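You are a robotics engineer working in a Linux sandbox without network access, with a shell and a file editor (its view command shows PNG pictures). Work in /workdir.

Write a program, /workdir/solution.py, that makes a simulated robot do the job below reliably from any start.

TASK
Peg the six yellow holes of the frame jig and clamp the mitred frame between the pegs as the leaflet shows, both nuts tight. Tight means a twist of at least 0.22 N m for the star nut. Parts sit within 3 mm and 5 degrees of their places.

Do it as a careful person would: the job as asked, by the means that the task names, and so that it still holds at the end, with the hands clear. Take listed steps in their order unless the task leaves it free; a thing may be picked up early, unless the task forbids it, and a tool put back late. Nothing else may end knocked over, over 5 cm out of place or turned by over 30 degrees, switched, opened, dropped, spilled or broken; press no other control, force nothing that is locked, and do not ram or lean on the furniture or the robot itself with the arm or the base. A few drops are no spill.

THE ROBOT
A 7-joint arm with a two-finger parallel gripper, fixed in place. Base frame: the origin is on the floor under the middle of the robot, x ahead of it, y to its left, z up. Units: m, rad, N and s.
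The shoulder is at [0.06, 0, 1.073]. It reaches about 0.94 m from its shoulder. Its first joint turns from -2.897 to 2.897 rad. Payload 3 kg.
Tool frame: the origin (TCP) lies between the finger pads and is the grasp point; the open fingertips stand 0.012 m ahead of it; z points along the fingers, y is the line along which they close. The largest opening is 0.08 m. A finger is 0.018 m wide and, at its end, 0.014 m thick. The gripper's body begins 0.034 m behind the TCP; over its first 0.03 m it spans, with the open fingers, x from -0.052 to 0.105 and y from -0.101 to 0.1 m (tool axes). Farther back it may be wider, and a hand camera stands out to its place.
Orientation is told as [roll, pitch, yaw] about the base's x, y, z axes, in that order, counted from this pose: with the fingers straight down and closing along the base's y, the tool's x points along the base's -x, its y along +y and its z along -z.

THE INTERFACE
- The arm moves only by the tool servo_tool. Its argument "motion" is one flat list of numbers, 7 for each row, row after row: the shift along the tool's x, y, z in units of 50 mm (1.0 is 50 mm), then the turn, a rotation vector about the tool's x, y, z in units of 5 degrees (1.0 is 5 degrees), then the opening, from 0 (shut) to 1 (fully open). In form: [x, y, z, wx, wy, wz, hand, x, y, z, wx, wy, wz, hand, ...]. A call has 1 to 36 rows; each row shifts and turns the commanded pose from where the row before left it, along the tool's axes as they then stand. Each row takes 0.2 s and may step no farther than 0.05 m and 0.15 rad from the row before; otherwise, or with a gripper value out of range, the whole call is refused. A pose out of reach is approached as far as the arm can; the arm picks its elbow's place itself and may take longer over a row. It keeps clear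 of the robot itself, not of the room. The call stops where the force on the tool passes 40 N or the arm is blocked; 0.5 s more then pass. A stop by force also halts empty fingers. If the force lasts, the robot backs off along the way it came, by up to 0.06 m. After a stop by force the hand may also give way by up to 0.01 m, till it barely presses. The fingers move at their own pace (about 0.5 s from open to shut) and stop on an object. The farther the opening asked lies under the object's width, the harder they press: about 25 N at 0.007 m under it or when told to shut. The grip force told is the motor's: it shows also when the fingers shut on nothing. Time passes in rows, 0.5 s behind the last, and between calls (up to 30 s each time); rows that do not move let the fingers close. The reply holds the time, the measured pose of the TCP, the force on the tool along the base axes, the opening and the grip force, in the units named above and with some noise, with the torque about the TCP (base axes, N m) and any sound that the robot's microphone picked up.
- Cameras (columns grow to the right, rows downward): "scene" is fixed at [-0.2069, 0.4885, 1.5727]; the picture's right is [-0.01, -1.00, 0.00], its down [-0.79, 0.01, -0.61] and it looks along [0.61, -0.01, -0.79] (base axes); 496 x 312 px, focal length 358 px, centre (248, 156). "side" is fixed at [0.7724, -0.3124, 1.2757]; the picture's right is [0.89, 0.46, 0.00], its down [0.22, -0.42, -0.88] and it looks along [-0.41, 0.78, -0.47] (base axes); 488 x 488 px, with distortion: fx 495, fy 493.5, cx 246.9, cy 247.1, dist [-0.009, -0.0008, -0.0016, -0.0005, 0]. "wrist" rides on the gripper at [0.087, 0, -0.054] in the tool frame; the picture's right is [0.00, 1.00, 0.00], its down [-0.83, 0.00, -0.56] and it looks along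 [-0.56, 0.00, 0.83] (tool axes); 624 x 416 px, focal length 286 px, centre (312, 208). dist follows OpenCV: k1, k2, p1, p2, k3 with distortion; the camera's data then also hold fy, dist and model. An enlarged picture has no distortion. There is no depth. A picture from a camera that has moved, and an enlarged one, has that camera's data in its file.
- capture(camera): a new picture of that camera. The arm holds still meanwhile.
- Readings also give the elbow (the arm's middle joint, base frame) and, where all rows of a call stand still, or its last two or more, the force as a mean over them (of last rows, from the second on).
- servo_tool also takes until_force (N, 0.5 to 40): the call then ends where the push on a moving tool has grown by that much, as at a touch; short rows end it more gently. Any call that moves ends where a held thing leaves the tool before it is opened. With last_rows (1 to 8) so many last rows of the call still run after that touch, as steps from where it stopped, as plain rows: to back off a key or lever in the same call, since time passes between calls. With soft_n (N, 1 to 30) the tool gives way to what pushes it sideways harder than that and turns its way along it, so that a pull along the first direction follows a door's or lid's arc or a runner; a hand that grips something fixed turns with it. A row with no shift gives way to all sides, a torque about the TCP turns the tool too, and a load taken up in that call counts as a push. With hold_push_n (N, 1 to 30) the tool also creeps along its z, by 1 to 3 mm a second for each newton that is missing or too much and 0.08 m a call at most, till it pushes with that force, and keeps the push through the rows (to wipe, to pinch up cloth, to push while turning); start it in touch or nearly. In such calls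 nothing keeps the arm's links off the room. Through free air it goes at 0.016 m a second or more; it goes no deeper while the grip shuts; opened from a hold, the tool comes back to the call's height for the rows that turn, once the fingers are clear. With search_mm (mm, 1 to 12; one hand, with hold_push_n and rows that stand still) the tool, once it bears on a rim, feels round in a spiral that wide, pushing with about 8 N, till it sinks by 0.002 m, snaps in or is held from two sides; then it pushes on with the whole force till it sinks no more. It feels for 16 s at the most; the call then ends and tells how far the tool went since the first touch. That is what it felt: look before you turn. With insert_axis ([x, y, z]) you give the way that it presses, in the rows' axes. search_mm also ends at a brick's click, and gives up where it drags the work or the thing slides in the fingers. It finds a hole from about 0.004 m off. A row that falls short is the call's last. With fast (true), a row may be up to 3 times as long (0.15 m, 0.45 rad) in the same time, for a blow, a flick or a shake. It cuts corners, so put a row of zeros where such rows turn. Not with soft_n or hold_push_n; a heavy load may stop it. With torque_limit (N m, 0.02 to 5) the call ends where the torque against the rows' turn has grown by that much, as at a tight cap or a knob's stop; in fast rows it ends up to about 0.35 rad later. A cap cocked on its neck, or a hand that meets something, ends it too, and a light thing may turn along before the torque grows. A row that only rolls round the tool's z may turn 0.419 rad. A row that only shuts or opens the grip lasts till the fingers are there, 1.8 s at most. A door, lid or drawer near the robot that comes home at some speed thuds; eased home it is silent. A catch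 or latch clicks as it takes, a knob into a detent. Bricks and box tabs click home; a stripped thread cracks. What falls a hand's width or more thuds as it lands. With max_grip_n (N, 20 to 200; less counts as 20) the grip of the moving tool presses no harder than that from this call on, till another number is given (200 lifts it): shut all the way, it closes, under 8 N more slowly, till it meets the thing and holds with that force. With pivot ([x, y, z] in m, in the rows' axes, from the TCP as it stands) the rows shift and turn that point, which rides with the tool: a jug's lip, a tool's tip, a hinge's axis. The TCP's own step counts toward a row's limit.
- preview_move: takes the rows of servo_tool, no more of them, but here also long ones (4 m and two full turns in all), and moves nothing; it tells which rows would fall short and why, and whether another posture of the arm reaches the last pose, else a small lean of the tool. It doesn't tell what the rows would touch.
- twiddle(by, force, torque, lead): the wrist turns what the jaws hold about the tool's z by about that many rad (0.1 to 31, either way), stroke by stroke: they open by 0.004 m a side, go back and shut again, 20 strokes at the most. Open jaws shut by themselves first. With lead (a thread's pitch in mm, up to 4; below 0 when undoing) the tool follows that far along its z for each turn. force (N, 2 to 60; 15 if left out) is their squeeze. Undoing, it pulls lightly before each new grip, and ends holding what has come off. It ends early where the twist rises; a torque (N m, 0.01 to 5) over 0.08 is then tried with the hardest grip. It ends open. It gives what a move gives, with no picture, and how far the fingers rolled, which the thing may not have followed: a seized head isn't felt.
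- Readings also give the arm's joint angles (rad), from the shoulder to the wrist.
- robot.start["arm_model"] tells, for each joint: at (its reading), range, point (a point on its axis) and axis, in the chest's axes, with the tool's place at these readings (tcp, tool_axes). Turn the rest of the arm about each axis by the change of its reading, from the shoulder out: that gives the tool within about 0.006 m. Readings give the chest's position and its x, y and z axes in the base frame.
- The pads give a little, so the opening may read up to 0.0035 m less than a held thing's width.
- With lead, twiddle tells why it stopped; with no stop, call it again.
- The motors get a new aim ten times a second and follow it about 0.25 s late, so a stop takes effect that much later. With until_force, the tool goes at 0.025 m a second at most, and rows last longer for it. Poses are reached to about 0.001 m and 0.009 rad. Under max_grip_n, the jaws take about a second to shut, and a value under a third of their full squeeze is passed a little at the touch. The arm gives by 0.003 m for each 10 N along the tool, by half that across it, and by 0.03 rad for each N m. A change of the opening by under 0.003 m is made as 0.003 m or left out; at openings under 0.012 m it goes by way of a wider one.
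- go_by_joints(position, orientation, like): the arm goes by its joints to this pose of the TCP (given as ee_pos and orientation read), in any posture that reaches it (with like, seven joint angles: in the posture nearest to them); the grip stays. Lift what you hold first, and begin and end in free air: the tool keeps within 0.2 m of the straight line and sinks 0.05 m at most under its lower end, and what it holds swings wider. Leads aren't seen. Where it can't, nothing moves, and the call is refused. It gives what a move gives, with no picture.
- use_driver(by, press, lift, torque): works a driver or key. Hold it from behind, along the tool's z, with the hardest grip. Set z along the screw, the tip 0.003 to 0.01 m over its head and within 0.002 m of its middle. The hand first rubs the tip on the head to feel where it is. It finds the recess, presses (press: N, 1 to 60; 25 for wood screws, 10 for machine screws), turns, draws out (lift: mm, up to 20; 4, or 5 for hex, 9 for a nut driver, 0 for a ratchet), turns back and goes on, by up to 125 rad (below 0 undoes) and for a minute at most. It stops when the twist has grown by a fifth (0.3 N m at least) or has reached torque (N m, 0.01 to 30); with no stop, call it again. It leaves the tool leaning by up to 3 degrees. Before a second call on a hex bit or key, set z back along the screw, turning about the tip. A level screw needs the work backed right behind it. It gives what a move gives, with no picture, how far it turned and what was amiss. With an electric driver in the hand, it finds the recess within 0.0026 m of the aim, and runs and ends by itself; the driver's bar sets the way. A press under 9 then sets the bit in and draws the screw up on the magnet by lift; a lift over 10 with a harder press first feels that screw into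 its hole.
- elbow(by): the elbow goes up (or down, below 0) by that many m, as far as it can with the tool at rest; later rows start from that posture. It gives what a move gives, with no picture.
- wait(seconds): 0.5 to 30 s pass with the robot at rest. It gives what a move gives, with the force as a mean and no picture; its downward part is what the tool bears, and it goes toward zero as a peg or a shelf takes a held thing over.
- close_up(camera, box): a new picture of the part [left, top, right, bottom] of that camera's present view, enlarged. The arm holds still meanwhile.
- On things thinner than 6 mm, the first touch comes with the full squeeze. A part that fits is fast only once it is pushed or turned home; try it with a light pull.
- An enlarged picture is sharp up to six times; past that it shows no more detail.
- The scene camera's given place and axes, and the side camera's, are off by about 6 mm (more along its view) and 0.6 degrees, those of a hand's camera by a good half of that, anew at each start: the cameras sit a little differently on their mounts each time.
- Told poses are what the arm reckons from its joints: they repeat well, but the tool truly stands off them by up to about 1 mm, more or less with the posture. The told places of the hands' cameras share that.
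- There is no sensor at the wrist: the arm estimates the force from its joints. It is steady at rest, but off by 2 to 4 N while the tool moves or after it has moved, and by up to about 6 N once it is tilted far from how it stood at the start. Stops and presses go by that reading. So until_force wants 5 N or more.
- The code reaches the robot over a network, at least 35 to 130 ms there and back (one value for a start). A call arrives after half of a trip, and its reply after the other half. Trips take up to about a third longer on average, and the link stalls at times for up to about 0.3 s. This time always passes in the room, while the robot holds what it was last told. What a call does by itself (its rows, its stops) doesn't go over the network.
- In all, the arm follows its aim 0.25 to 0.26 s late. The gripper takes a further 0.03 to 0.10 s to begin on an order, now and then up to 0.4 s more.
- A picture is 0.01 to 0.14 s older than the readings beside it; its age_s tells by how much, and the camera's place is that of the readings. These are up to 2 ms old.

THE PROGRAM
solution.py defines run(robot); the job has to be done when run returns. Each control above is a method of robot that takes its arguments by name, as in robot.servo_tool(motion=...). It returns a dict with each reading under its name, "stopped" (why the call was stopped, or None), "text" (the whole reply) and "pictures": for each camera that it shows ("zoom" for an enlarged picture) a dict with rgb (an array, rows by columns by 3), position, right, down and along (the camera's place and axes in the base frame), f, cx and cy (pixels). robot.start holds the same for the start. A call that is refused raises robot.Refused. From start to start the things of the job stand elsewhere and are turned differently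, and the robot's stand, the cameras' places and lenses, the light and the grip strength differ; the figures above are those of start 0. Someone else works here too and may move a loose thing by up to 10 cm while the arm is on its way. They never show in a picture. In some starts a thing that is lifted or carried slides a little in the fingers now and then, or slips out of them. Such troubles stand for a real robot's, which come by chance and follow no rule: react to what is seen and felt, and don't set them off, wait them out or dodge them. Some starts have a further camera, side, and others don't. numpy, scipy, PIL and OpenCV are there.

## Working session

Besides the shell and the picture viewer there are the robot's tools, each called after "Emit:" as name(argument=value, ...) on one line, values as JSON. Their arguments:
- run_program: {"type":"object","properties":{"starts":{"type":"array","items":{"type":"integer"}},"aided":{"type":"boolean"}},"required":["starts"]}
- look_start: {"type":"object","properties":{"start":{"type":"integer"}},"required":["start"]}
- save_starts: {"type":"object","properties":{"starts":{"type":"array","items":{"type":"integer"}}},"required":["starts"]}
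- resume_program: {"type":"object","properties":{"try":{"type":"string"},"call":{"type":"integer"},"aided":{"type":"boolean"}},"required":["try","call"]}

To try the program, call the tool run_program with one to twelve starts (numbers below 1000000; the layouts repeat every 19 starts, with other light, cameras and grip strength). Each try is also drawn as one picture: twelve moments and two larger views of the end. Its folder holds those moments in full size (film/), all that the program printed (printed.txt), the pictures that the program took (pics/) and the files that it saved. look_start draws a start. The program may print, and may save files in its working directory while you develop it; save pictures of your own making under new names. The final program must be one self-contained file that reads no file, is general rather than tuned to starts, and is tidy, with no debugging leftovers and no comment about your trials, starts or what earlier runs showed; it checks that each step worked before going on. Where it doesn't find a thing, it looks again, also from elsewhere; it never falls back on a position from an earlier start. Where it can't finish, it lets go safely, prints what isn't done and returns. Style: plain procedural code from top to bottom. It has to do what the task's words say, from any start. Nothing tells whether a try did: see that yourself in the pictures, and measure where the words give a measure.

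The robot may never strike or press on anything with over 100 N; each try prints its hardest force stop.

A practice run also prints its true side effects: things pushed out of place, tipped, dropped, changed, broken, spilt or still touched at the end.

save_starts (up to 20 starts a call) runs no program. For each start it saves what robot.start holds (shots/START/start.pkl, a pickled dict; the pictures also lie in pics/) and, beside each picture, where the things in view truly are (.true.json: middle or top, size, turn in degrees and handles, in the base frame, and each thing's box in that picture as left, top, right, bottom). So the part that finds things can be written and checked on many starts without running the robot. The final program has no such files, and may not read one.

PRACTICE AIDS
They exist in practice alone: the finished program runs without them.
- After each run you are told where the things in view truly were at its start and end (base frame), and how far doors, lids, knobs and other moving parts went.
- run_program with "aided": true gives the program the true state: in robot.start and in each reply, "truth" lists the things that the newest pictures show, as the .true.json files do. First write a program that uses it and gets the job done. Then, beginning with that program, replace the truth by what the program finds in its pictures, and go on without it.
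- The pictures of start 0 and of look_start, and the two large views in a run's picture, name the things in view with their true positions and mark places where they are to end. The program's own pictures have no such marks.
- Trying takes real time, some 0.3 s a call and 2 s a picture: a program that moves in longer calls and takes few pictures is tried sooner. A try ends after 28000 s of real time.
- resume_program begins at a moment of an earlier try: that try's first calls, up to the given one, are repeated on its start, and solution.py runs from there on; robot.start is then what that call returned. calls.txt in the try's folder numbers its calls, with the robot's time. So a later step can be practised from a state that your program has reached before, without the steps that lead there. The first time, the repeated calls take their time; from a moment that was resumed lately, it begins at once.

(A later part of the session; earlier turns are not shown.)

View /tmp/a.png

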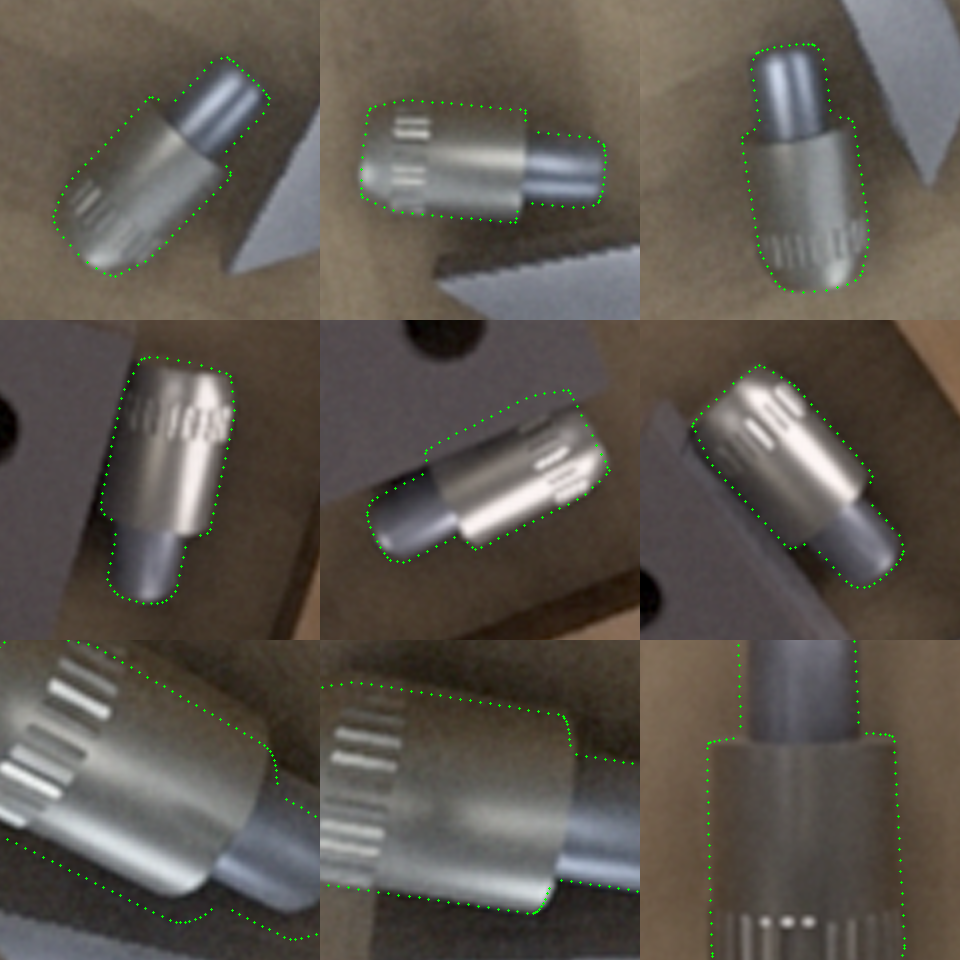

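```bash
cd /workdir && ls && wc -l src/*.py && cat build.sh && diff -r src /tmp/src_057
```

```text
all_scene.png
all_wrist.png
build.sh
cal0.npy
dev
lg.sh
pics
runs
shots
sm.sh
solution.py
src
start0
tr.py
v.png
v2.png
    99 src/a_head.py
    67 src/b_geom.py
   106 src/c_move.py
   102 src/d_cam.py
   163 src/e_fit.py
   107 src/f_shape.py
   261 src/g_find.py
   360 src/h_plan.py
   135 src/h_stray.py
   269 src/i_look.py
   440 src/j_act.py
  2109 total
#!/bin/bash
# build.sh [options-dict]  -> solution.py with the dev hook; build.sh final -> without
cd /workdir
cat src/[a-y]_*.py > solution.py
if [ "$1" != final ]; then python - "${1:-dict()}" >> solution.py <<'P'
import sys;print(open('dev/hook.py').read().replace('%OPTIONS%',sys.argv[1]))
P
fi
python dev/lint.py; wc -l solution.py
diff -r src/g_find.py /tmp/src_057/g_find.py
178,183d177
< def silhouettes(view):
<     """The view with only the edges of grey things against the wood, without the highlights on a lying peg."""
<     grey = np.clip(world["wood"][0] - tints(view)[..., 0], 0, 0.45)
<     return dict(view, edges=np.dstack([0.5 + grey, 0 * grey, 0 * grey]))
< 
< 
186,187d179
<     if kind == "peg" and abs(guess[2, 2]) < 0.5:
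<         views, reaches = [silhouettes(view) for view in views], (reaches[0] + 2, *reaches)
```

```bash
cd /workdir && cat src/a_head.py src/b_geom.py src/c_move.py src/d_cam.py
```

```text
"""Peg the frame jig, lay the mitred frame between the pegs and clamp it with two bridges.

Lengths are in metres. A pose is [x, y, z, roll, pitch, yaw] of the TCP in the base frame.
"""
import contextlib
import heapq
import itertools
import math

import cv2
import numpy as np
from scipy import ndimage
from scipy.spatial.transform import Rotation

# The jig, in its own frame: origin in the middle of the plate's top, x along its long side.
# The yellow holes are pegged in the order given; the last ones leave most room for a slanted hand.
PLATE_HALF = np.array([0.125, 0.100])
PLATE_HEIGHT = 0.040
YELLOW_HOLES = np.array([[-0.05, 0.075], [-0.1, 0.025], [-0.05, -0.075],
                         [0.05, -0.075], [0.05, 0.075], [0.1, -0.025]])
PLAIN_HOLES = np.array([[x, y] for x in (-0.1, -0.05, 0.0, 0.05, 0.1)
                        for y in (-0.075, -0.025, 0.025, 0.075)
                        if np.abs(YELLOW_HOLES - [x, y]).sum(1).min() > 0.01])
RING_RADIUS = 0.0165
HOLE_RADIUS = 0.0083
STUDS = np.array([[-0.04, 0.0], [0.04, 0.0]])
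STUD_HEIGHT = 0.0496
RACK_FLOOR = 0.006
RACK_HEIGHT = 0.024
LEAFLET_SLOPE = 2.0
LOW_THINGS = 0.028

# The mean red, green and blue of a picture of the bench in white light, relative to one another.
USUAL_TINT = np.array([1.1, 1.0, 0.9])

# The map of the bench, in the jig's frame.
MAP_LOW = np.array([-0.56, -0.32])
MAP_HIGH = np.array([0.56, 0.40])
BENCH_SLOPES = np.arange(-0.3, 0.3, 0.004)
PART_RANGE = 0.5
CELL = 0.002
FINE_CELL = 0.001

# The hand.
FINGERS_DOWN = np.diag([-1.0, 1.0, -1.0])
CAMERA_PLACE = np.array([0.0867, 0.0, -0.0531])
CAMERA_ALONG = np.array([-0.5623, 0.0, 0.8269])
FULL_OPENING = 0.08
REACH_MARGIN = 0.011
TURN_MARGIN = 0.2
ELBOW_LEAN = 0.19
WOUND_UP = 1.3
HOVER = 0.05
RELEASE_PLAY = 0.006
EMPTY_GRIP = 0.01
DRAG_OPENING = 0.03

# How each kind of part is held: the TCP's depth under its top, and how far off its middle and how
# slanted a grip may be when the part goes to its seat.
GRIP_DEPTH = {"peg": 0.013, "long tube": 0.003, "short tube": 0.001, "bridge": 0.001, "nut": 0.006}
SEATING_SHIFT = {"peg": 0, "long tube": 0.021, "short tube": 0.025, "bridge": 0.021, "nut": 0}
SEATING_PITCH = {"peg": 0.4, "long tube": 0.4, "short tube": 0.25, "bridge": 0.55, "nut": 0}

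ROUND = ("peg", "nut")
PITCHES = (0, -0.12, 0.12, -0.25, 0.25, -0.4, 0.4, 0.55, 0.7, 0.8, 0.9)
LOWEST_PITCH = -0.42
ROLLS = np.linspace(0, 1.25, 6)
STAND_RADIUS = 0.31

# Forces, and the nuts' thread.
TOUCH = 8
PRESS = 14
NUT_TWIST = 0.4
THREAD_PITCH_MM = 1.25
THREAD_RUN = 0.0076
LEAST_ROLL = 22

# The survey: places in the jig's frame, with the camera's distance, its turn and its greatest pitch.
SURVEY = [(0, 0, 0.30, 0, 0.35), (0.22, -0.06, 0.36, 0, 0.35), (0.36, 0, 0.38, 0, 0.35), (0.25, 0.15, 0.34, 0, 0.05),
          (0, 0.15, 0.34, 0, 0.05), (-0.28, 0.15, 0.34, 0, 0.05), (-0.39, 0, 0.38, 0, 0.35),
          (-0.25, -0.06, 0.36, 0, 0.35), (-0.05, 0, 0.30, -1.3, 0.15), (0.05, 0, 0.30, 1.5, 0.15)]

# Merits of a sighting: of a part on the bench, and of one that may lie anywhere.
SURE = 0.85
LIKELY = 0.69
CLEAR = 0.74
FAINT = 0.42

# So many steps may pass without another part being seated, and so many searches in a row may miss a part.
PATIENCE = 30
SEARCHES = 3

arm = {}
world = {}


class Trouble(Exception):
    """A step that did not work."""


# ---------------------------------------------------------------- geometry

def wrap(angle, period=2 * math.pi):
    return (angle + period / 2) % period - period / 2


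def turned(vector):
    return cv2.Rodrigues(np.array(vector, float))[0]


def frame(position, rotation=np.eye(3)):
    matrix = np.eye(4)
    matrix[:3, :3] = rotation
    matrix[:3, 3] = position
    return matrix


def level_frame(x, y, z, yaw):
    return frame([x, y, z], turned([0, 0, yaw]))


def nudge(step):
    return frame(step[:3], turned(step[3:]))


def inverse(matrix):
    return frame(-matrix[:3, :3].T @ matrix[:3, 3], matrix[:3, :3].T)


def apply(matrix, points):
    return np.asarray(points) @ matrix[:3, :3].T + matrix[:3, 3]


def heading(matrix):
    return math.atan2(matrix[1, 0], matrix[0, 0])


def tool_frame(pose):
    return frame(pose[:3], turned([0, 0, pose[5]]) @ turned([0, pose[4], 0]) @ turned([pose[3], 0, 0]) @ FINGERS_DOWN)


def tool_pose(matrix, near_yaw=None):
    """The pose of a tool frame, its yaw unwrapped to the middle of the wrist's range or to near_yaw."""
    axes = matrix[:3, :3] @ FINGERS_DOWN
    pose = np.array([*matrix[:3, 3], math.atan2(axes[2, 1], axes[2, 2]), -math.asin(np.clip(axes[2, 0], -1, 1)), heading(axes)])
    if near_yaw is None:
        near_yaw = azimuth(pose) - np.mean(arm["roll_range"])
    pose[5] = near_yaw + wrap(pose[5] - near_yaw)
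    return pose


def at_height(pose, z):
    return np.array([pose[0], pose[1], z, *pose[3:]])


def raised(pose, by):
    return at_height(pose, pose[2] + by)


def azimuth(point):
    return math.atan2(point[1] - arm["shoulder"][1], point[0] - arm["shoulder"][0])


def unit(vectors):
    return vectors / np.maximum(np.linalg.norm(vectors, axis=-1, keepdims=True), 1e-12)


# ---------------------------------------------------------------- moving the arm

def meet_robot(robot):
    start = robot.start
    model = start["arm_model"]
    points = np.array(model["point"])
    tcp, tool_z = np.array(model["tcp"]), np.array(model["tool_axes"])[2]
    wrist_to_tcp, forearm = tcp - points[5], points[5] - points[3]
    arm.clear()
    world.clear()
    world.update(knocks=[], doubts=[], checked=None, second_survey=[])
    arm.update(
        robot=robot, hand=start["opening"], held=None, mount=np.eye(4), roll_range=model["range"][6],
        shoulder=np.array(start["chest position"]) + points[0] @ np.array(start["chest axes"]),
        upper_arm=np.linalg.norm(points[3] - points[1]), forearm=np.linalg.norm(forearm),
        kink=math.acos(unit(forearm) @ model["axis"][4]),
        hand_length=wrist_to_tcp @ tool_z, wrist_offset=np.linalg.norm(np.cross(wrist_to_tcp, tool_z)))
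    note(start)
    arm["aim"] = arm["pose"].copy()


def note(reply):
    pose = np.r_[reply["ee_pos"], reply["orientation"]]
    about = azimuth(pose) - reply["joint angles"][6]
    pose[5] = about + wrap(pose[5] - about)
    arm.update(reply=reply, pose=pose, opening=reply["opening"])
    return reply


def spare_reach(pose):
    """How much farther the arm could stretch at this pose."""
    tool_z = tool_frame(pose)[:3, 2]
    wrist = pose[:3] - arm["hand_length"] * tool_z - arm["shoulder"]
    along = wrist @ tool_z
    return arm["upper_arm"] + arm["forearm"] - math.hypot(along, math.sqrt(wrist @ wrist - along ** 2) - arm["wrist_offset"])


def spare_bend(pose):
    """How well the wrist stays bent at this pose. Where it comes straight, as near the robot, it may turn over."""
    tool_z, upper, fore = tool_frame(pose)[:3, 2], arm["upper_arm"], arm["forearm"]
    wrist = pose[:3] - arm["hand_length"] * tool_z
    level = turned([0, 0, -azimuth(wrist)])
    (out, _, up), (ahead, aside, down) = level @ (wrist - arm["shoulder"]), level @ tool_z
    slope = math.atan2(down, ahead)
    out, up = out + arm["wrist_offset"] * math.sin(slope), up - arm["wrist_offset"] * math.cos(slope)
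    span = math.hypot(out, up)
    fold = math.acos(np.clip((span ** 2 + fore ** 2 - upper ** 2) / (2 * span * fore), -1, 1))
    return math.atan2(up, out) - fold - arm["kink"] - slope - abs(aside)


def spare_roll(pose):
    """How far the last joint would stand from its nearer limit at this pose."""
    joint = azimuth(pose) - pose[5]
    return min(joint - arm["roll_range"][0], arm["roll_range"][1] - joint)


def reachable(pose):
    return spare_reach(pose) > REACH_MARGIN and spare_roll(pose) > TURN_MARGIN


def rows_between(start, goal, step):
    count = max(1, math.ceil(max(np.linalg.norm(goal[:3] - start[:3]) / step,
                                 np.linalg.norm(goal[3:] - start[3:]) / 0.13)))
    frames = [tool_frame(start + (goal - start) * k / count) for k in range(count + 1)]
    rows = []
    for before, after in zip(frames, frames[1:]):
        change = inverse(before) @ after
        turn = np.degrees(Rotation.from_matrix(change[:3, :3]).as_rotvec())
        rows.append([*(change[:3, 3] / 0.05), *(turn / 5), arm["hand"] / FULL_OPENING])
    return rows


def move(*goals, hand=None, step=0.045, rest=0, pressing=False, **options):
    """Go through the poses in straight lines. Tells whether the last one was reached."""
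    if hand is not None:
        arm["hand"] = float(np.clip(hand, 0, FULL_OPENING))
    path = [arm["aim"], *[np.array(goal, float) for goal in goals]]
    rows = [row for a, b in zip(path, path[1:]) for row in rows_between(a, b, step)]
    rows += [[0] * 6 + [arm["hand"] / FULL_OPENING]] * rest
    for first in range(0, len(rows), 36):
        motion = [float(value) for row in rows[first:first + 36] for value in row]
        reply = note(arm["robot"].servo_tool(motion=motion, **options))
        if reply["stopped"] or "out of reach" in reply["text"]:
            arm["aim"] = aim_after_stop(path)
            return False
    error = arm["pose"] - path[-1]
    astray = np.linalg.norm(error[:3]) > 0.004 or np.linalg.norm(error[3:]) > 0.03
    arm["aim"] = path[-1] + (0 if pressing else 1 if astray else 0.25) * error
    return pressing or not astray


def aim_after_stop(path):
    """After a stop the commanded pose lies on the way, beside the tool."""
    for start, goal in zip(path, path[1:]):
        way = goal - start
        share = (arm["pose"] - start)[:3] @ way[:3] / (way[:3] @ way[:3] + 1e-12)
        error = arm["pose"] - start - share * way
        if -0.1 < share < 1.1 and np.linalg.norm(error[:3]) < 0.003 and np.linalg.norm(error[3:]) < 0.02:
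            return start + share * way
    return arm["pose"].copy()


def set_fingers(opening):
    move(hand=opening, rest=1, pressing=True)


# ---------------------------------------------------------------- pictures

def view_of(picture, on_hand):
    """A picture without distortion, with its camera as a frame (x right, y down, z along)."""
    rgb, f = np.ascontiguousarray(picture["rgb"]), float(picture["f"])
    centre = np.array([picture["cx"], picture["cy"]], float) - 0.5
    if picture.get("dist") is not None and picture.get("model", "radial") == "radial":
        lens = np.array([[f, 0, centre[0]], [0, picture.get("fy", f), centre[1]], [0, 0, 1]])
        plain = np.array([[f, 0, centre[0]], [0, f, centre[1]], [0, 0, 1]])
        rgb = cv2.undistort(rgb, lens, np.array(picture["dist"], float), None, plain)
    axes = Rotation.from_matrix(np.array([picture[k] for k in ("right", "down", "along")]).T).as_matrix()
    told = frame(picture["position"], axes)
    return dict(rgb=rgb, f=f, centre=centre, told=told, on_hand=on_hand, opening=arm["opening"],
                camera=told @ arm["mount"] if on_hand else told, tool=tool_frame(arm["pose"]))


def capture(camera="wrist"):
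    return view_of(arm["robot"].capture(camera=camera)["pictures"][camera], camera == "wrist")


def kept(view, **notes):
    """A view to keep for later: without the images that have been worked out from it, and with these notes."""
    return dict({key: view[key] for key in ("rgb", "f", "centre", "camera", "tool", "on_hand", "opening")}, **notes)


def project(view, points):
    local = apply(inverse(view["camera"]), points)
    return local[..., :2] / np.maximum(local[..., 2:], 1e-3) * view["f"] + view["centre"]


def on_plane(view, pixels, z):
    """Where the rays through these pixels meet the level plane at height z."""
    pixels = np.asarray(pixels, float)
    rays = np.concatenate([(pixels - view["centre"]) / view["f"], np.ones(pixels.shape[:-1] + (1,))], -1)
    rays = rays @ view["camera"][:3, :3].T
    origin = view["camera"][:3, 3]
    return origin + rays * (z - origin[2]) / np.minimum(rays[..., 2:], -1e-3)


def sample(image, pixels, outside=0):
    """Bilinear samples of an image at an array of pixels of any shape."""
    flat = np.clip(pixels.reshape(-1, 2), -1e4, 1e4).astype(np.float32)
    padded = np.concatenate([flat, np.zeros((-len(flat) % 512 + 512, 2), np.float32)]).reshape(-1, 512, 2)
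    values = cv2.remap(image, padded, None, cv2.INTER_LINEAR, borderValue=(outside,) * 4)
    return values.reshape(-1, *image.shape[2:])[:len(flat)].reshape(pixels.shape[:-1] + image.shape[2:])


def viewpoint(target, distance, yaw, pitches):
    """The first reachable pose, by these pitches, from which the hand camera looks at the target."""
    for pitch in pitches:
        axes = tool_frame([0, 0, 0, 0, pitch, yaw])[:3, :3]
        pose = tool_pose(frame(target - axes @ (CAMERA_ALONG * distance + CAMERA_PLACE), axes))
        if reachable(pose):
            return pose
    return None


def ring_centres(view):
    """Pixels in the middle of yellow blobs that have a dark hole, whatever the colour of the light."""
    cast = view["rgb"].mean((0, 1)) / USUAL_TINT
    red, green, blue = np.float32(view["rgb"] * cast.mean() / cast).transpose(2, 0, 1)
    yellow = cv2.GaussianBlur((np.minimum(red, 1.25 * green) - blue) / (np.maximum(red, green) + 25), (0, 0), 0.6)
    found = []
    for level in np.arange(0.55, 0.1, -0.06):
        outlines, tree = cv2.findContours((yellow > level).astype(np.uint8), cv2.RETR_CCOMP, cv2.CHAIN_APPROX_NONE)
        for outline, links in zip(outlines, tree[0] if outlines else []):
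            if links[3] >= 0 or links[2] < 0 or not 12 <= len(outline) <= 400:
                continue
            centre, size, _ = cv2.fitEllipse(outline)
            oval = abs(cv2.contourArea(outline) / (math.pi / 4 * size[0] * size[1] + 1e-6) - 1) < 0.12
            middle = np.array([centre])
            if oval and sample(red, middle)[0] < 0.65 * sample(red, outline[:, 0]).mean() \
                    and all(np.hypot(*(middle[0] - other)) > 3 for other in found):
                found.append(middle[0])
    return np.array(found).reshape(-1, 2)


def jig_from_rings(view):
    """The jig's frame from the pattern of its yellow rings, with the number of rings that agree."""
    eye = view["camera"][:3, 3]
    depth = eye[2] - (arm["shoulder"][2] - 0.3)
    spots = (on_plane(view, ring_centres(view), eye[2] - depth) - eye)[:, :2] @ [1, 1j]
    pattern = YELLOW_HOLES @ [1, 1j]
    best, best_score = (None, 0), 0
    for (a, b), (i, j) in itertools.product(itertools.combinations(spots[:40], 2),
                                            itertools.permutations(range(6), 2)):
        factor = (b - a) / (pattern[j] - pattern[i])
        if not 0.6 < abs(factor) < 1.6:
            continue
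        apart = np.abs((a + (pattern - pattern[i]) * factor)[:, None] - spots)
        agree = apart.min(1) < 0.009
        score = agree.sum() - apart.min(1)[agree].sum() * 10
        if agree.sum() >= 4 and score > best_score:
            factor, middle = np.linalg.lstsq(np.c_[pattern[agree], np.ones(agree.sum())],
                                             spots[apart.argmin(1)[agree]], rcond=None)[0]
            origin = eye + np.array([middle.real, middle.imag, -depth]) / abs(factor)
            facing = azimuth(origin) - math.pi / 2
            best = level_frame(*origin, facing + wrap(np.angle(factor) - facing, math.pi)), agree.sum()
            best_score = score
    return best
```

```bash
cd /workdir && cat src/e_fit.py src/f_shape.py src/g_find.py
```

```text
# ---------------------------------------------------------------- fitting shapes to pictures
# An edge sample is a row of eight: its point, its direction, its side and how much it counts.
# The side is 1 if the picture is brighter on the edge's left, -1 if darker, 0 if that is not known.

def line_edges(a, b, side=0, spacing=0.002):
    a, b = np.asarray(a, float), np.asarray(b, float)
    count = max(1, round(np.linalg.norm(b - a) / spacing))
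    return np.c_[a + (b - a) * (np.arange(count)[:, None] + 0.5) / count, np.tile([*unit(b - a), side, 1], (count, 1))]


def circle(radius, z=0.0, count=16, centre=(0, 0)):
    angles = np.arange(count) * 2 * math.pi / count
    return np.c_[centre[0] + radius * np.cos(angles), centre[1] + radius * np.sin(angles), np.full(count, z)]


def circle_edges(radius, z, side, count=36, centre=(0, 0)):
    outward = circle(1, 0, count)
    return np.c_[circle(radius, z, count, centre), -outward[:, 1], outward[:, 0], outward[:, 2], np.tile([side, 1], (count, 1))]


def box_corners(x, y, z):
    return np.array(list(itertools.product(x, y, z)), float)


def box_surface(x, y, z, spacing=0.005):
    """Points on a box's sides and on its face of highest z."""
    axes = [np.linspace(*ends, math.ceil((ends[1] - ends[0]) / spacing) + 1) for ends in (x, y, z)]
    points = np.array(list(itertools.product(*axes)))
    return points[np.isin(points[:, 0], x) | np.isin(points[:, 1], y) | (points[:, 2] == z[1])]


def finger_solids(tool, opening):
    half = opening / 2
    tip = box_corners((-0.0095, 0.0095), (half, half + 0.016), (0.01,))
    root = box_corners((-0.011, 0.011), (half, half + 0.028), (-0.022, -0.04))
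    return [apply(tool, np.r_[tip, root] * [1, side, 1]) for side in (1, -1)]


def covered(view, solids, margin=3):
    """The mask of the picture that the fingers and these convex solids cover."""
    mask = np.zeros(view["rgb"].shape[:2], np.uint8)
    if view["on_hand"]:
        solids = [*solids, *finger_solids(view["tool"], view["opening"] - 0.002)]
    for solid in solids:
        ahead = apply(inverse(view["camera"]), solid)[:, 2] > 0.004
        if ahead.sum() >= 3:
            pixels = np.clip(project(view, solid[ahead]), -3000, 3000)
            cv2.fillConvexPoly(mask, cv2.convexHull(pixels.round().astype(np.int32)), 1)
    mask[[0, -1]] = mask[:, [0, -1]] = 1
    return cv2.dilate(mask, cv2.getStructuringElement(cv2.MORPH_ELLIPSE, (2 * margin + 1,) * 2))


def edge_image(view):
    """Brightness and two colour channels, in linear light, where blur does not shift an edge."""
    if "edges" not in view:
        red, green, blue = (view["rgb"].astype(np.float32).transpose(2, 0, 1) / 255) ** 2.2
        view["edges"] = np.dstack([(red + green + blue) / 3, red - blue, 2 * green - red - blue])
    return view["edges"]


def trace(view, matrix, edges, hidden, reach):
    """Look across each visible edge sample for the edge in the picture."""
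    pixels = project(view, apply(matrix, edges[:, :3]))
    keep = sample(hidden, pixels, 1) == 0
    edges, pixels = edges[keep], pixels[keep]
    along = unit(project(view, apply(matrix, edges[:, :3] + 1e-4 * edges[:, 3:6])) - pixels)
    left = np.c_[along[:, 1], -along[:, 0]]
    offsets = np.arange(-reach - 2, reach + 2.1, 0.5)
    grid = pixels[:, None] + offsets[:, None] * left[:, None]
    profile = sum(sample(edge_image(view), grid + k * along[:, None]) for k in (-1, 0, 1)) / 3
    slope = ndimage.gaussian_filter1d(profile, 1.3, axis=1, order=1) / (profile[..., :1].mean(1, keepdims=True) + 0.02)
    strength = np.linalg.norm(slope, axis=2)
    signed = (slope[..., 0] + 0.5 * slope[..., 1]) * edges[:, 6:7]
    strength = np.where(edges[:, 6:7] == 0, strength, np.maximum(signed, 0))
    strength[sample(hidden, grid, 1) > 0] = 0
    before, middle, after = strength[:, 3:-5], strength[:, 4:-4], strength[:, 5:-3]
    peaks = np.where((middle > before) & (middle >= after), middle, 0)
    best = (np.sqrt(peaks) * np.exp(-0.7 * (offsets[4:-4] / reach) ** 2)).argmax(1)
    peak = np.arange(len(best)), best
    bend = np.minimum(before[peak] - 2 * middle[peak] + after[peak], -1e-6)
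    shift = offsets[4:-4][best] + 0.5 * np.clip(0.5 * (before[peak] - after[peak]) / bend, -0.5, 0.5)
    return dict(view=view, points=edges[:, :3], target=pixels + shift[:, None] * left, left=left, count=edges[:, 7].sum(),
                weight=np.clip((peaks[peak] - 0.012) / 0.04, 0, 1) * edges[:, 7])


def misses(traced, matrix, camera=None):
    view = traced["view"] if camera is None else dict(traced["view"], camera=camera)
    return ((project(view, apply(matrix, traced["points"])) - traced["target"]) * traced["left"]).sum(1)


def solve(residuals, weight, spread, start, scale):
    """Robust Gauss-Newton for parameters that are expected within the given spread of zero."""
    values, spread = start.copy(), np.asarray(spread, float)
    for _ in range(4):
        now = residuals(values)
        slopes = np.array([(residuals(values + 1e-5 * step) - now) / 1e-5 for step in np.eye(len(values))])
        trust = weight / (1 + (now / scale) ** 2) ** 1.5 / scale ** 2
        normal = (slopes * trust) @ slopes.T + np.diag(spread ** -2)
        values = values - np.linalg.solve(normal, (slopes * trust) @ now + values / spread ** 2)
    return values


def fit_shape(views, matrix, edges, spread, reaches, solids=()):
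    """Move a shape till its edges lie on those in the pictures.

    Gives its frame, the share of its visible edge that the pictures bear out, and the number of visible samples.
    """
    hidden = [covered(view, solids) for view in views]
    step = np.zeros(6)
    for reach in reaches:
        now = matrix @ nudge(step)
        traces = [trace(view, now, edges(view, now), mask, reach) for view, mask in zip(views, hidden)]
        weight = np.concatenate([traced["weight"] for traced in traces])
        count = sum(traced["count"] for traced in traces)
        if count < 4:
            return matrix, 0.0, count

        def residuals(values):
            moved = matrix @ nudge(values)
            return np.concatenate([misses(traced, moved) for traced in traces])

        step = solve(residuals, weight, spread, step, max(0.7, reach / 3))
    return matrix @ nudge(step), weight[np.abs(residuals(step)) < 1].sum() / count, count


def jig_edges(*_):
    rings = [circle_edges(RING_RADIUS, 0, 1, 48, hole) for hole in YELLOW_HOLES]
    holes = [circle_edges(HOLE_RADIUS, -0.001, -1, 20, hole) for hole in PLAIN_HOLES]
    return np.concatenate(rings + holes)


def stud_solids(jig):
    return [apply(jig, np.r_[circle(0.0045, 0, 8, stud), circle(0.0045, STUD_HEIGHT, 8, stud)]) for stud in STUDS]


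def jig_traces(views, jig):
    """The jig's edges in those of the views that show it clearly, near this rough frame."""
    seen = []
    for view in views:
        guess, rings = jig_from_rings(view)
        if rings >= 4 and np.linalg.norm(guess[:3, 3] - jig[:3, 3]) < 0.06:
            guess = guess @ nudge([0, 0, 0, 0, 0, math.pi * (abs(wrap(heading(guess) - heading(jig))) > 1.5)])
            solids = stud_solids(guess)
            fitted, support, _ = fit_shape([view], guess, jig_edges, [0.01] * 3 + [0.02] * 3, (5, 3, 2), solids)
            if support > 0.5:
                seen.append(trace(view, fitted, jig_edges(), covered(view, solids), 2))
    return seen


def calibrate(seen, jig):
    """The jig's frame and the hand camera's true seat on its mount, from the edges of the empty jig in several views."""
    def frames(values):
        return jig @ nudge([*values[:3], 0, 0, values[3]]), nudge(values[4:])

    def residuals(values):
        moved, mount = frames(values)
        return np.concatenate([misses(traced, moved, traced["view"]["told"] @ mount) for traced in seen])

    values, weight = np.zeros(10), np.concatenate([traced["weight"] for traced in seen])
    for scale in (30, 8, 2, 1):
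        values = solve(residuals, weight * min(scale, 10) ** 2, [0.1] * 4 + [0.005, 0.005, 0.008] + [0.008] * 3, values, scale)
    return frames(values)


# ---------------------------------------------------------------- the parts' shapes
# A shape is a few convex solids, and marks: edges on its faces, each with the way that its face looks.
# A tube is known by its marks alone, the other parts by their outline too.

def polygon_edges(corners, side=0):
    return np.concatenate([line_edges(a, b, side) for a, b in zip(corners, np.roll(corners, -1, 0))])


def tube_shape(length):
    def corner(end, y, z):
        return [end * (length / 2 - 0.01 - y), y, z]

    ring = (-1, -1), (1, -1), (1, 1), (-1, 1)
    marks = []
    for sign in (-1, 1):
        marks += [([0, 0, sign], polygon_edges([corner(end, 0.0095 * y, 0.0098 * sign) for end, y in ring])),
                  ([0, sign, 0], polygon_edges([corner(end, 0.0098 * sign, 0.0095 * z) for end, z in ring])),
                  ([0.7 * sign, 0.7, 0], polygon_edges([corner(sign, 0.008 * y, 0.008 * z * sign) for y, z in ring], -1)[::2])]
    points = box_surface((-length / 2, length / 2), (-0.01, 0.01), (-0.01, 0.01))
    points[:, 0] *= 1 - (0.02 + 2 * points[:, 1]) / length
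    return dict(solids=[np.array([corner(end, 0.01 * y, 0.01 * z) for end in (-1, 1) for y, z in ring])], marks=marks,
                points=points, width=0.020, height=0.020, length=length, span=length / 2 - 0.026, colour="grey", count=2)


def bridge_shape():
    marks = [([0, 0, z], circle_edges(0.0048, 0.008 * z, -1, 24)) for z in (-1, 1)]
    marks += [([0, 0, z], line_edges([0.058 * end, -0.011, 0.008 * z], [0.058 * end, 0.011, 0.008 * z], spacing=0.001))
              for end in (-1, 1) for z in (-1, 1)]
    extent = (-0.058, 0.058), (-0.011, 0.011), (-0.008, 0.008)
    return dict(solids=[box_corners(*extent)], marks=marks, points=box_surface(*extent),
                width=0.022, height=0.016, length=0.116, span=0.044, colour="orange", count=2)


def peg_shape():
    body = np.r_[circle(0.0125, -0.008, 24), circle(0.0125, 0.018, 24), circle(0.01, 0.026, 24)]
    shank = np.r_[circle(0.0079, -0.008, 24), circle(0.0079, -0.024, 24), circle(0.0065, -0.026, 24)]
    marks = [([0, 0, 1], circle_edges(0.01, 0.026, 0)), ([0, 0, -1], circle_edges(0.0065, -0.026, 0, 24))]
    return dict(solids=[body, shank], marks=marks, points=np.r_[body, shank],
                width=0.025, height=0.052, length=0.025, span=0, colour="grey", count=6)


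def nut_shape():
    def lobes(z, inset):
        radius = 0.016 - inset + 0.001 * np.cos(np.arange(36) * math.pi / 3)
        return circle(1, z, 36) * np.c_[radius, radius, np.ones(36)]

    head = np.r_[lobes(-0.003, 0), lobes(0.0095, 0), lobes(0.011, 0.0015)]
    hub = np.r_[circle(0.01, -0.003, 24), circle(0.01, -0.011, 24)]
    marks = [([0, 0, 1], circle_edges(0.0044, 0.011, -1, 18)), ([0, 0, -1], circle_edges(0.01, -0.011, 0))]
    return dict(solids=[head, hub], marks=marks, points=np.r_[head, hub],
                width=0.031, height=0.022, length=0.034, span=0, colour="grey", count=2)


SHAPES = {"peg": peg_shape(), "long tube": tube_shape(0.174), "short tube": tube_shape(0.124),
          "bridge": bridge_shape(), "nut": nut_shape()}


def solids_of(kind, matrix):
    return [apply(matrix, solid) for solid in SHAPES[kind]["solids"]]


def edges_of(kind):
    """The function that gives the edge samples of this kind of part in a view."""
    def visible(view, matrix):
        shape = SHAPES[kind]
        eye = apply(inverse(matrix), view["camera"][:3, 3])
        edges = [mark for normal, mark in shape["marks"] if unit(eye - mark[:, :3].mean(0)) @ normal > 0.25]
        if "tube" in kind and edges:
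            return np.concatenate(edges)
        pixels = [project(view, solid).astype(np.float32) for solid in solids_of(kind, matrix)]
        rings = [cv2.convexHull(corners, returnPoints=False).ravel() for corners in pixels]
        spacing = 2.5 * np.linalg.norm(eye) / view["f"]
        for index, (solid, ring) in enumerate(zip(shape["solids"], rings)):
            outline = np.concatenate([line_edges(solid[a], solid[b], 0, spacing) for a, b in zip(ring, np.roll(ring, 1))])
            for other in set(range(len(rings))) - {index}:
                inside = [cv2.pointPolygonTest(pixels[other][rings[other]], (float(u), float(v)), True) > -1.5
                          for u, v in project(view, apply(matrix, outline[:, :3]))]
                outline = outline[~np.array(inside, bool)]
            edges.append(outline)
        return np.concatenate(edges)
    return visible


def fit_part(views, kind, matrix, about, spread, reaches, solids=(), lengthwise=1.0, in_sight=None):
    """Fit a part that may move from its frame by this spread along and round the axes of the frame about.

    The edges that run along the part count by the factor lengthwise; in_sight tells which points a view can show.
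    """
    own = inverse(about) @ matrix

    def edges(view, now):
        samples = edges_of(kind)(view, now @ own)
        samples[np.abs(samples[:, 3]) > 0.999, 7] = lengthwise
        if in_sight:
            samples[:, 7] *= in_sight(view, apply(now @ own, samples[:, :3]))
        return np.c_[apply(own, samples[:, :3]), samples[:, 3:6] @ own[:3, :3].T, samples[:, 6:]]

    fitted, support, samples = fit_shape(views, about, edges, spread, reaches, solids)
    return fitted @ own, support, samples


def jig_solids(jig):
    plate = box_corners(PLATE_HALF[0] * np.array([-1, 1]), PLATE_HALF[1] * np.array([-1, 1]), (-PLATE_HEIGHT, 0))
    feet = box_corners((-0.149, 0.149), (-0.012, 0.012), (-PLATE_HEIGHT, 0.007 - PLATE_HEIGHT))
    return [apply(jig, plate), apply(jig, feet), *stud_solids(jig)]


# ---------------------------------------------------------------- finding the parts
# A part is a dict: its kind, its frame, the seat that it has been put in, if any, and whether it has
# gone astray, so that it may rest on other things and in any way.

def cells():
    """The middles of the map's cells in the jig's frame, at the height of the plate's top."""
    x, y = np.meshgrid(*[np.arange(low, high, CELL) for low, high in zip(MAP_LOW, MAP_HIGH)])
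    return np.dstack([x, y, 0 * x])


def to_map(points):
    return (apply(inverse(world["jig"]), points)[..., :2] - MAP_LOW) / CELL


def fill(image, pixels, value=1):
    cv2.fillConvexPoly(image, cv2.convexHull(np.clip(pixels * 8, -30000, 30000).round().astype(np.int32)), value, shift=3)
    return image


def grown(mask, radius):
    return cv2.dilate(mask, cv2.getStructuringElement(cv2.MORPH_ELLIPSE, (2 * round(radius) + 1,) * 2))


def tints(view):
    """Red against blue, green against both, and brightness, all as logarithms."""
    if "tints" not in view:
        red, green, blue = np.log(cv2.GaussianBlur(view["rgb"].astype(np.float32), (0, 0), 0.9) + 4).transpose(2, 0, 1)
        view["tints"] = np.dstack([red - blue, 2 * green - red - blue, (red + green + blue) / 3])
    return view["tints"]


def learn_wood(views):
    """The bench's colour, from the band round the jig."""
    grid = cells()
    gap = (np.abs(grid[..., :2]) - PLATE_HALF).max(2)
    band = apply(world["jig"], grid[(gap > 0.02) & (gap < 0.1)] - [0, 0, PLATE_HEIGHT])
    seen = [sample(tints(view), project(view, band))[sample(covered(view, []), project(view, band), 1) == 0] for view in views]
    world["wood"] = np.median(np.concatenate(seen), 0).astype(np.float32)


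def colour_map(view, colour):
    """How surely each pixel is grey, or orange, and not the wood of the bench.

    Seen from low down the wood has a broad grey sheen; "plain grey" is what stands out from that too.
    """
    if colour not in view:
        warmth, green, _ = (tints(view) - world["wood"]).transpose(2, 0, 1)
        sheen = cv2.morphologyEx(cv2.GaussianBlur(-warmth, (0, 0), 4), cv2.MORPH_OPEN, np.ones((75, 75), np.uint8))
        view["grey"] = np.clip((-warmth - 0.13) / 0.2, 0, 1)
        view["plain grey"] = np.clip((-warmth - np.clip(sheen, 0, 0.2) - 0.13) / 0.2, 0, 1)
        view["orange"] = np.clip(((warmth - green) / 2 - 0.17) / 0.14, 0, 1)
    return view[colour]


def rack_solids():
    return [world["rack"]] if "rack" in world else []


def known_solids(without=None):
    parts = [solid for part in world["parts"] if part is not without and part["frame"] is not None
             for solid in solids_of(part["kind"], part["frame"])]
    return jig_solids(world["jig"]) + parts


def top_of(kind, matrix):
    corners = np.concatenate(solids_of(kind, matrix))
    return corners[corners[:, 2] > corners[:, 2].max() - 0.004]


def likeness(views, kind, matrix, solids):
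    """How well the top has the part's colour and the surroundings have not, and how many views saw it."""
    scores, weights = [], []
    for view in views:
        blank = np.zeros(view["rgb"].shape[:2], np.uint8)
        scale = view["f"] / np.linalg.norm(matrix[:3, 3] - view["camera"][:3, 3])
        top, whole = fill(blank.copy(), project(view, top_of(kind, matrix))), blank.copy()
        for solid in solids_of(kind, matrix):
            fill(whole, project(view, solid))
        top = cv2.erode(top, np.ones((3, 3), np.uint8)) > 0
        inside = top & (covered(view, [s for s in solids if s[:, 2].max() > matrix[2, 3] + 0.004], 2) == 0)
        around = (grown(whole, 1 + 0.005 * scale) > grown(whole, 1 + 0.001 * scale)) & (covered(view, solids, 2) == 0)
        if "bench" in world:
            ground = on_plane(view, np.argwhere(around)[:, ::-1], world["jig"][2, 3] - PLATE_HEIGHT)
            around[around] = sample(world["bench"], to_map(ground)) > 0
        if inside.sum() > 15 and around.sum() > 15:
            colour = colour_map(view, SHAPES[kind]["colour"])
            other = np.maximum(colour_map(view, "plain grey"), colour_map(view, "orange") * (kind == "bridge"))
            scores.append(colour[inside].mean() - 2 * other[around].mean())
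            weights.append(min(1, inside.sum() / (scale ** 2 * SHAPES[kind]["length"] * 0.014)))
    if not scores:
        return 0.0, 0.0
    return float(np.average(scores, weights=weights * np.exp(2 * np.array(scores)))), sum(weights)


def resting_frame(kind, rotation, floor=0.0):
    """A part so turned that rests this high over the bench, as a frame over the origin of the jig's plate."""
    return frame([0, 0, floor - PLATE_HEIGHT - (SHAPES[kind]["points"] @ rotation[2]).min()], rotation)


def resting_frames(kind, toppled):
    """The ways in which a part can rest: as it is laid out, and if toppled also as it can fall."""
    quarter = math.pi / 2
    falls = {"peg": [[0, 0, 0], [0, quarter, 0], [math.pi, 0, 0]], "bridge": [[quarter, 0, 0]],
             "nut": [[quarter, 0, 0], [1.01, 0, 0], [math.pi, 0, 0]]}.get(kind, [[quarter, 0, 0], [-quarter, 0, 0]])
    return [resting_frame(kind, np.eye(3), RACK_FLOOR * (kind == "peg")),
            *[resting_frame(kind, turned(turn)) for turn in falls if toppled]]


def candidates(views, kind, rest, solids):
    """Frames at which a level map of the part's colour matches the outline of its top, the best first."""
    top = top_of(kind, rest)
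    points = apply(world["jig"], cells() + [0, 0, top[:, 2].max()])
    fused = np.full(points.shape[:2], 2, np.float32)
    for view in views:
        colour = np.where(covered(view, solids, 1), 2, colour_map(view, SHAPES[kind]["colour"])).astype(np.float32)
        fused = np.minimum(fused, sample(colour, project(view, points), 2))
    fused[fused > 1.01] = 0
    if "clutter" in world:
        fused[(world["clutter"] > 0.015) | (grown(world["bench"], 8) == 0)] *= 0.4
    size = round(max(SHAPES[kind]["length"], SHAPES[kind]["height"]) / 2 / CELL) + 14
    round_top = kind in ROUND and abs(rest[2, 2]) > 0.9
    best, best_yaw = np.full(fused.shape, -1, np.float32), np.zeros(fused.shape)
    for yaw in [0] if round_top else np.radians(np.arange(0, 360, 4)):
        turn, blank = level_frame(0, 0, 0, yaw), np.zeros((2 * size + 1,) * 2, np.uint8)
        inside = fill(blank.copy(), apply(turn, top)[:, :2] / CELL + size)
        whole = fill(blank, np.concatenate(solids_of(kind, turn @ rest))[:, :2] / CELL + size)
        around = grown(whole, 5) - grown(whole, 1)
        match = cv2.filter2D(fused, -1, (inside / inside.sum() - 1.5 * around / around.sum()).astype(np.float32),
                             borderType=cv2.BORDER_CONSTANT)
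        best_yaw[match > best] = yaw
        best = np.maximum(best, match)
    peaks = np.argwhere((best == ndimage.maximum_filter(best, 11)) & (best > 0.4) & (np.abs(cells()[..., 0]) < PART_RANGE))
    return [world["jig"] @ level_frame(*(MAP_LOW + CELL * np.array(cell[::-1])), 0, best_yaw[cell]) @ rest
            for cell in sorted(map(tuple, peaks), key=lambda cell: -best[cell])]


def higher(solids, matrix):
    return [solid for solid in solids if solid[:, 2].max() > matrix[2, 3]]


def fit_resting(views, kind, matrix, solids, reaches):
    """Fit a part that rests on something level: it can only slide and turn."""
    spin = 1e-6 if kind == "peg" and abs(matrix[2, 2]) > 0.9 else 0.3
    return fit_part(views, kind, matrix, frame(matrix[:3, 3]), [0.005, 0.005, 0.0002, 1e-6, 1e-6, spin], reaches,
                    higher(solids, matrix))


def views_of(views, matrix):
    """The views that show this place."""
    return [view for view in views if sample(covered(view, []), project(view, matrix[None, :3, 3]), 1)[0] == 0]


def overlap(one, other):
    outlines = [cv2.convexHull(np.concatenate(solids_of(part["kind"], part["frame"]))[:, :2].astype(np.float32) * 1000)
                for part in (one, other)]
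    return cv2.intersectConvexConvex(*outlines)[0] > 0.2 * min(map(cv2.contourArea, outlines))


def missing(kind):
    return SHAPES[kind]["count"] - sum(part["kind"] == kind for part in world["parts"])


def twins(kind, rest):
    """The turns on the bench that the outline of a part's top does not tell apart."""
    if kind in ROUND and abs(rest[2, 2]) > 0.9:
        return (0, 0.35, 0.7) if kind == "nut" else (0,)
    return (0,) if kind == "bridge" else (0, math.pi)


def end_support(views, kind, matrix, solids):
    """How well the views bear out the ends of a long part, or None if they do not show them."""
    _, support, samples = fit_part(views, kind, matrix, matrix, [1e-6] * 6, (2,), solids, 0)
    return support if samples > 8 else None


def silhouettes(view):
    """The view with only the edges of grey things against the wood, without the highlights on a lying peg."""
    grey = np.clip(world["wood"][0] - tints(view)[..., 0], 0, 0.45)
    return dict(view, edges=np.dstack([0.5 + grey, 0 * grey, 0 * grey]))


def judge(views, kind, guess, solids, reaches=(4, 2)):
    """Fit a resting part from a guess. Gives how well the views bear it out, from 0 to 1, and its frame."""
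    if kind == "peg" and abs(guess[2, 2]) < 0.5:
        views, reaches = [silhouettes(view) for view in views], (reaches[0] + 2, *reaches)
    matrix, support, _ = fit_resting(views, kind, guess, solids, reaches)
    score, seen = likeness(views, kind, matrix, solids)
    if score < 0.3 or seen < 0.5:
        return 0.0, matrix
    ends = support if kind in ROUND else end_support(views, kind, matrix, higher(solids, matrix)) or 0
    return float(2 * score + support + ends) / 4, matrix


def changes(view, before):
    """How surely each pixel of a view shows a thing that an earlier view from its place did not, and if it can tell.

    Where a part lay in the earlier view, wood is expected now.
    """
    pixels = np.dstack(np.meshgrid(*map(np.arange, view["rgb"].shape[1::-1])))
    earlier = project(before, on_plane(view, pixels, world["jig"][2, 3] - 0.02))
    change = tints(view) - sample(tints(kept(before)), earlier)
    change = np.linalg.norm((change - np.median(change, (0, 1))) * [1, 0.6, 0.45], axis=2)
    not_wood, vacated = np.maximum(colour_map(view, "grey"), colour_map(view, "orange")), sample(before["parts"], earlier, 1)
    tells = 1 - vacated * covered(view, jig_solids(world["jig"]))
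    return np.float32(np.dstack([np.where(vacated, not_wood, np.clip((change - 0.08) / 0.1, 0, 1)) * tells, tells]))


def novelty(points):
    """How surely something has come to each of these points since the first survey; a half where no view tells."""
    fixed = len(jig_solids(world["jig"]))
    solids = known_solids()[fixed:] + higher(known_solids()[:fixed] + rack_solids(), frame(points.reshape(-1, 3).mean(0)))
    sums = np.array([0.35, 0.7])
    for view in world["second_survey"]:
        sums = sums + sample(view["change"] * (1 - covered(view, solids, 2))[..., None], project(view, points))
    return sums[..., 0] / sums[..., 1]


def can_rest(kind, matrix):
    """Tells whether a part can rest here: on the open bench, within the arm's reach and clear of the jig's plate."""
    outline = apply(inverse(world["jig"]) @ matrix, SHAPES[kind]["points"])[:, :2]
    in_reach = np.linalg.norm((matrix[:3, 3] - arm["shoulder"])[:2]) < arm["upper_arm"] + arm["forearm"] + arm["hand_length"]
    foot = to_map(matrix[:3, 3] + circle(0.004))
    on_bench = "bench" not in world or sample(world["bench"], foot).all() and sample(world["leaflets"], foot).min() < 0.03
    return in_reach and on_bench and (np.abs(outline) - PLATE_HALF).max(1).min() > -0.006


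def tempered(merit, kind, matrix):
    """The merit of a sighting, less where earlier ones came to nothing or where nothing has changed since the first survey."""
    doubts = sum(np.linalg.norm(place - matrix[:3, 3]) < 0.015 for place in world["doubts"])
    unchanged = 0.75 - novelty(apply(matrix, 0.6 * SHAPES[kind]["points"])).mean() if world["second_survey"] else 0
    return merit - 0.06 * doubts * (merit < SURE) - 0.6 * unchanged


def sightings(views, kind, rest, solids, taken):
    """Parts of a kind that seem to rest so, each with its merit. Places where the taken ones lie are passed over."""
    found = []
    for guess in candidates(views, kind, rest, solids):
        sure = [part for merit, part in found if merit > SURE]
        if len(sure) >= missing(kind) or len(found) >= missing(kind) + 8:
            break
        near = views_of(views, guess)
        if near and can_rest(kind, guess) and not any(overlap(dict(kind=kind, frame=guess), part) for part in taken + sure):
            merit, matrix = max((judge(near, kind, frame(guess[:3, 3], turned([0, 0, turn]) @ guess[:3, :3]), solids)
                                 for turn in twins(kind, rest)), key=lambda fit: fit[0])
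            found.append((tempered(merit, kind, matrix), dict(kind=kind, frame=matrix, seat=None, astray=False)))
    return found


def find_parts(views, least, toppled):
    """Add to the known parts the missing ones that these views bear out at least so well."""
    for kinds in (["peg"], ["bridge"], ["long tube", "short tube"], ["nut"]):
        solids, found = known_solids(), []
        for kind in filter(missing, kinds):
            taken = [part for merit, part in found if merit > SURE]
            for rest in resting_frames(kind, toppled):
                found += sightings(views, kind, rest, solids, taken)
        for merit, part in sorted(found, key=lambda entry: -entry[0]):
            if merit > least and missing(part["kind"]) and not any(overlap(part, other) for other in world["parts"]):
                world["parts"].append(part)
```

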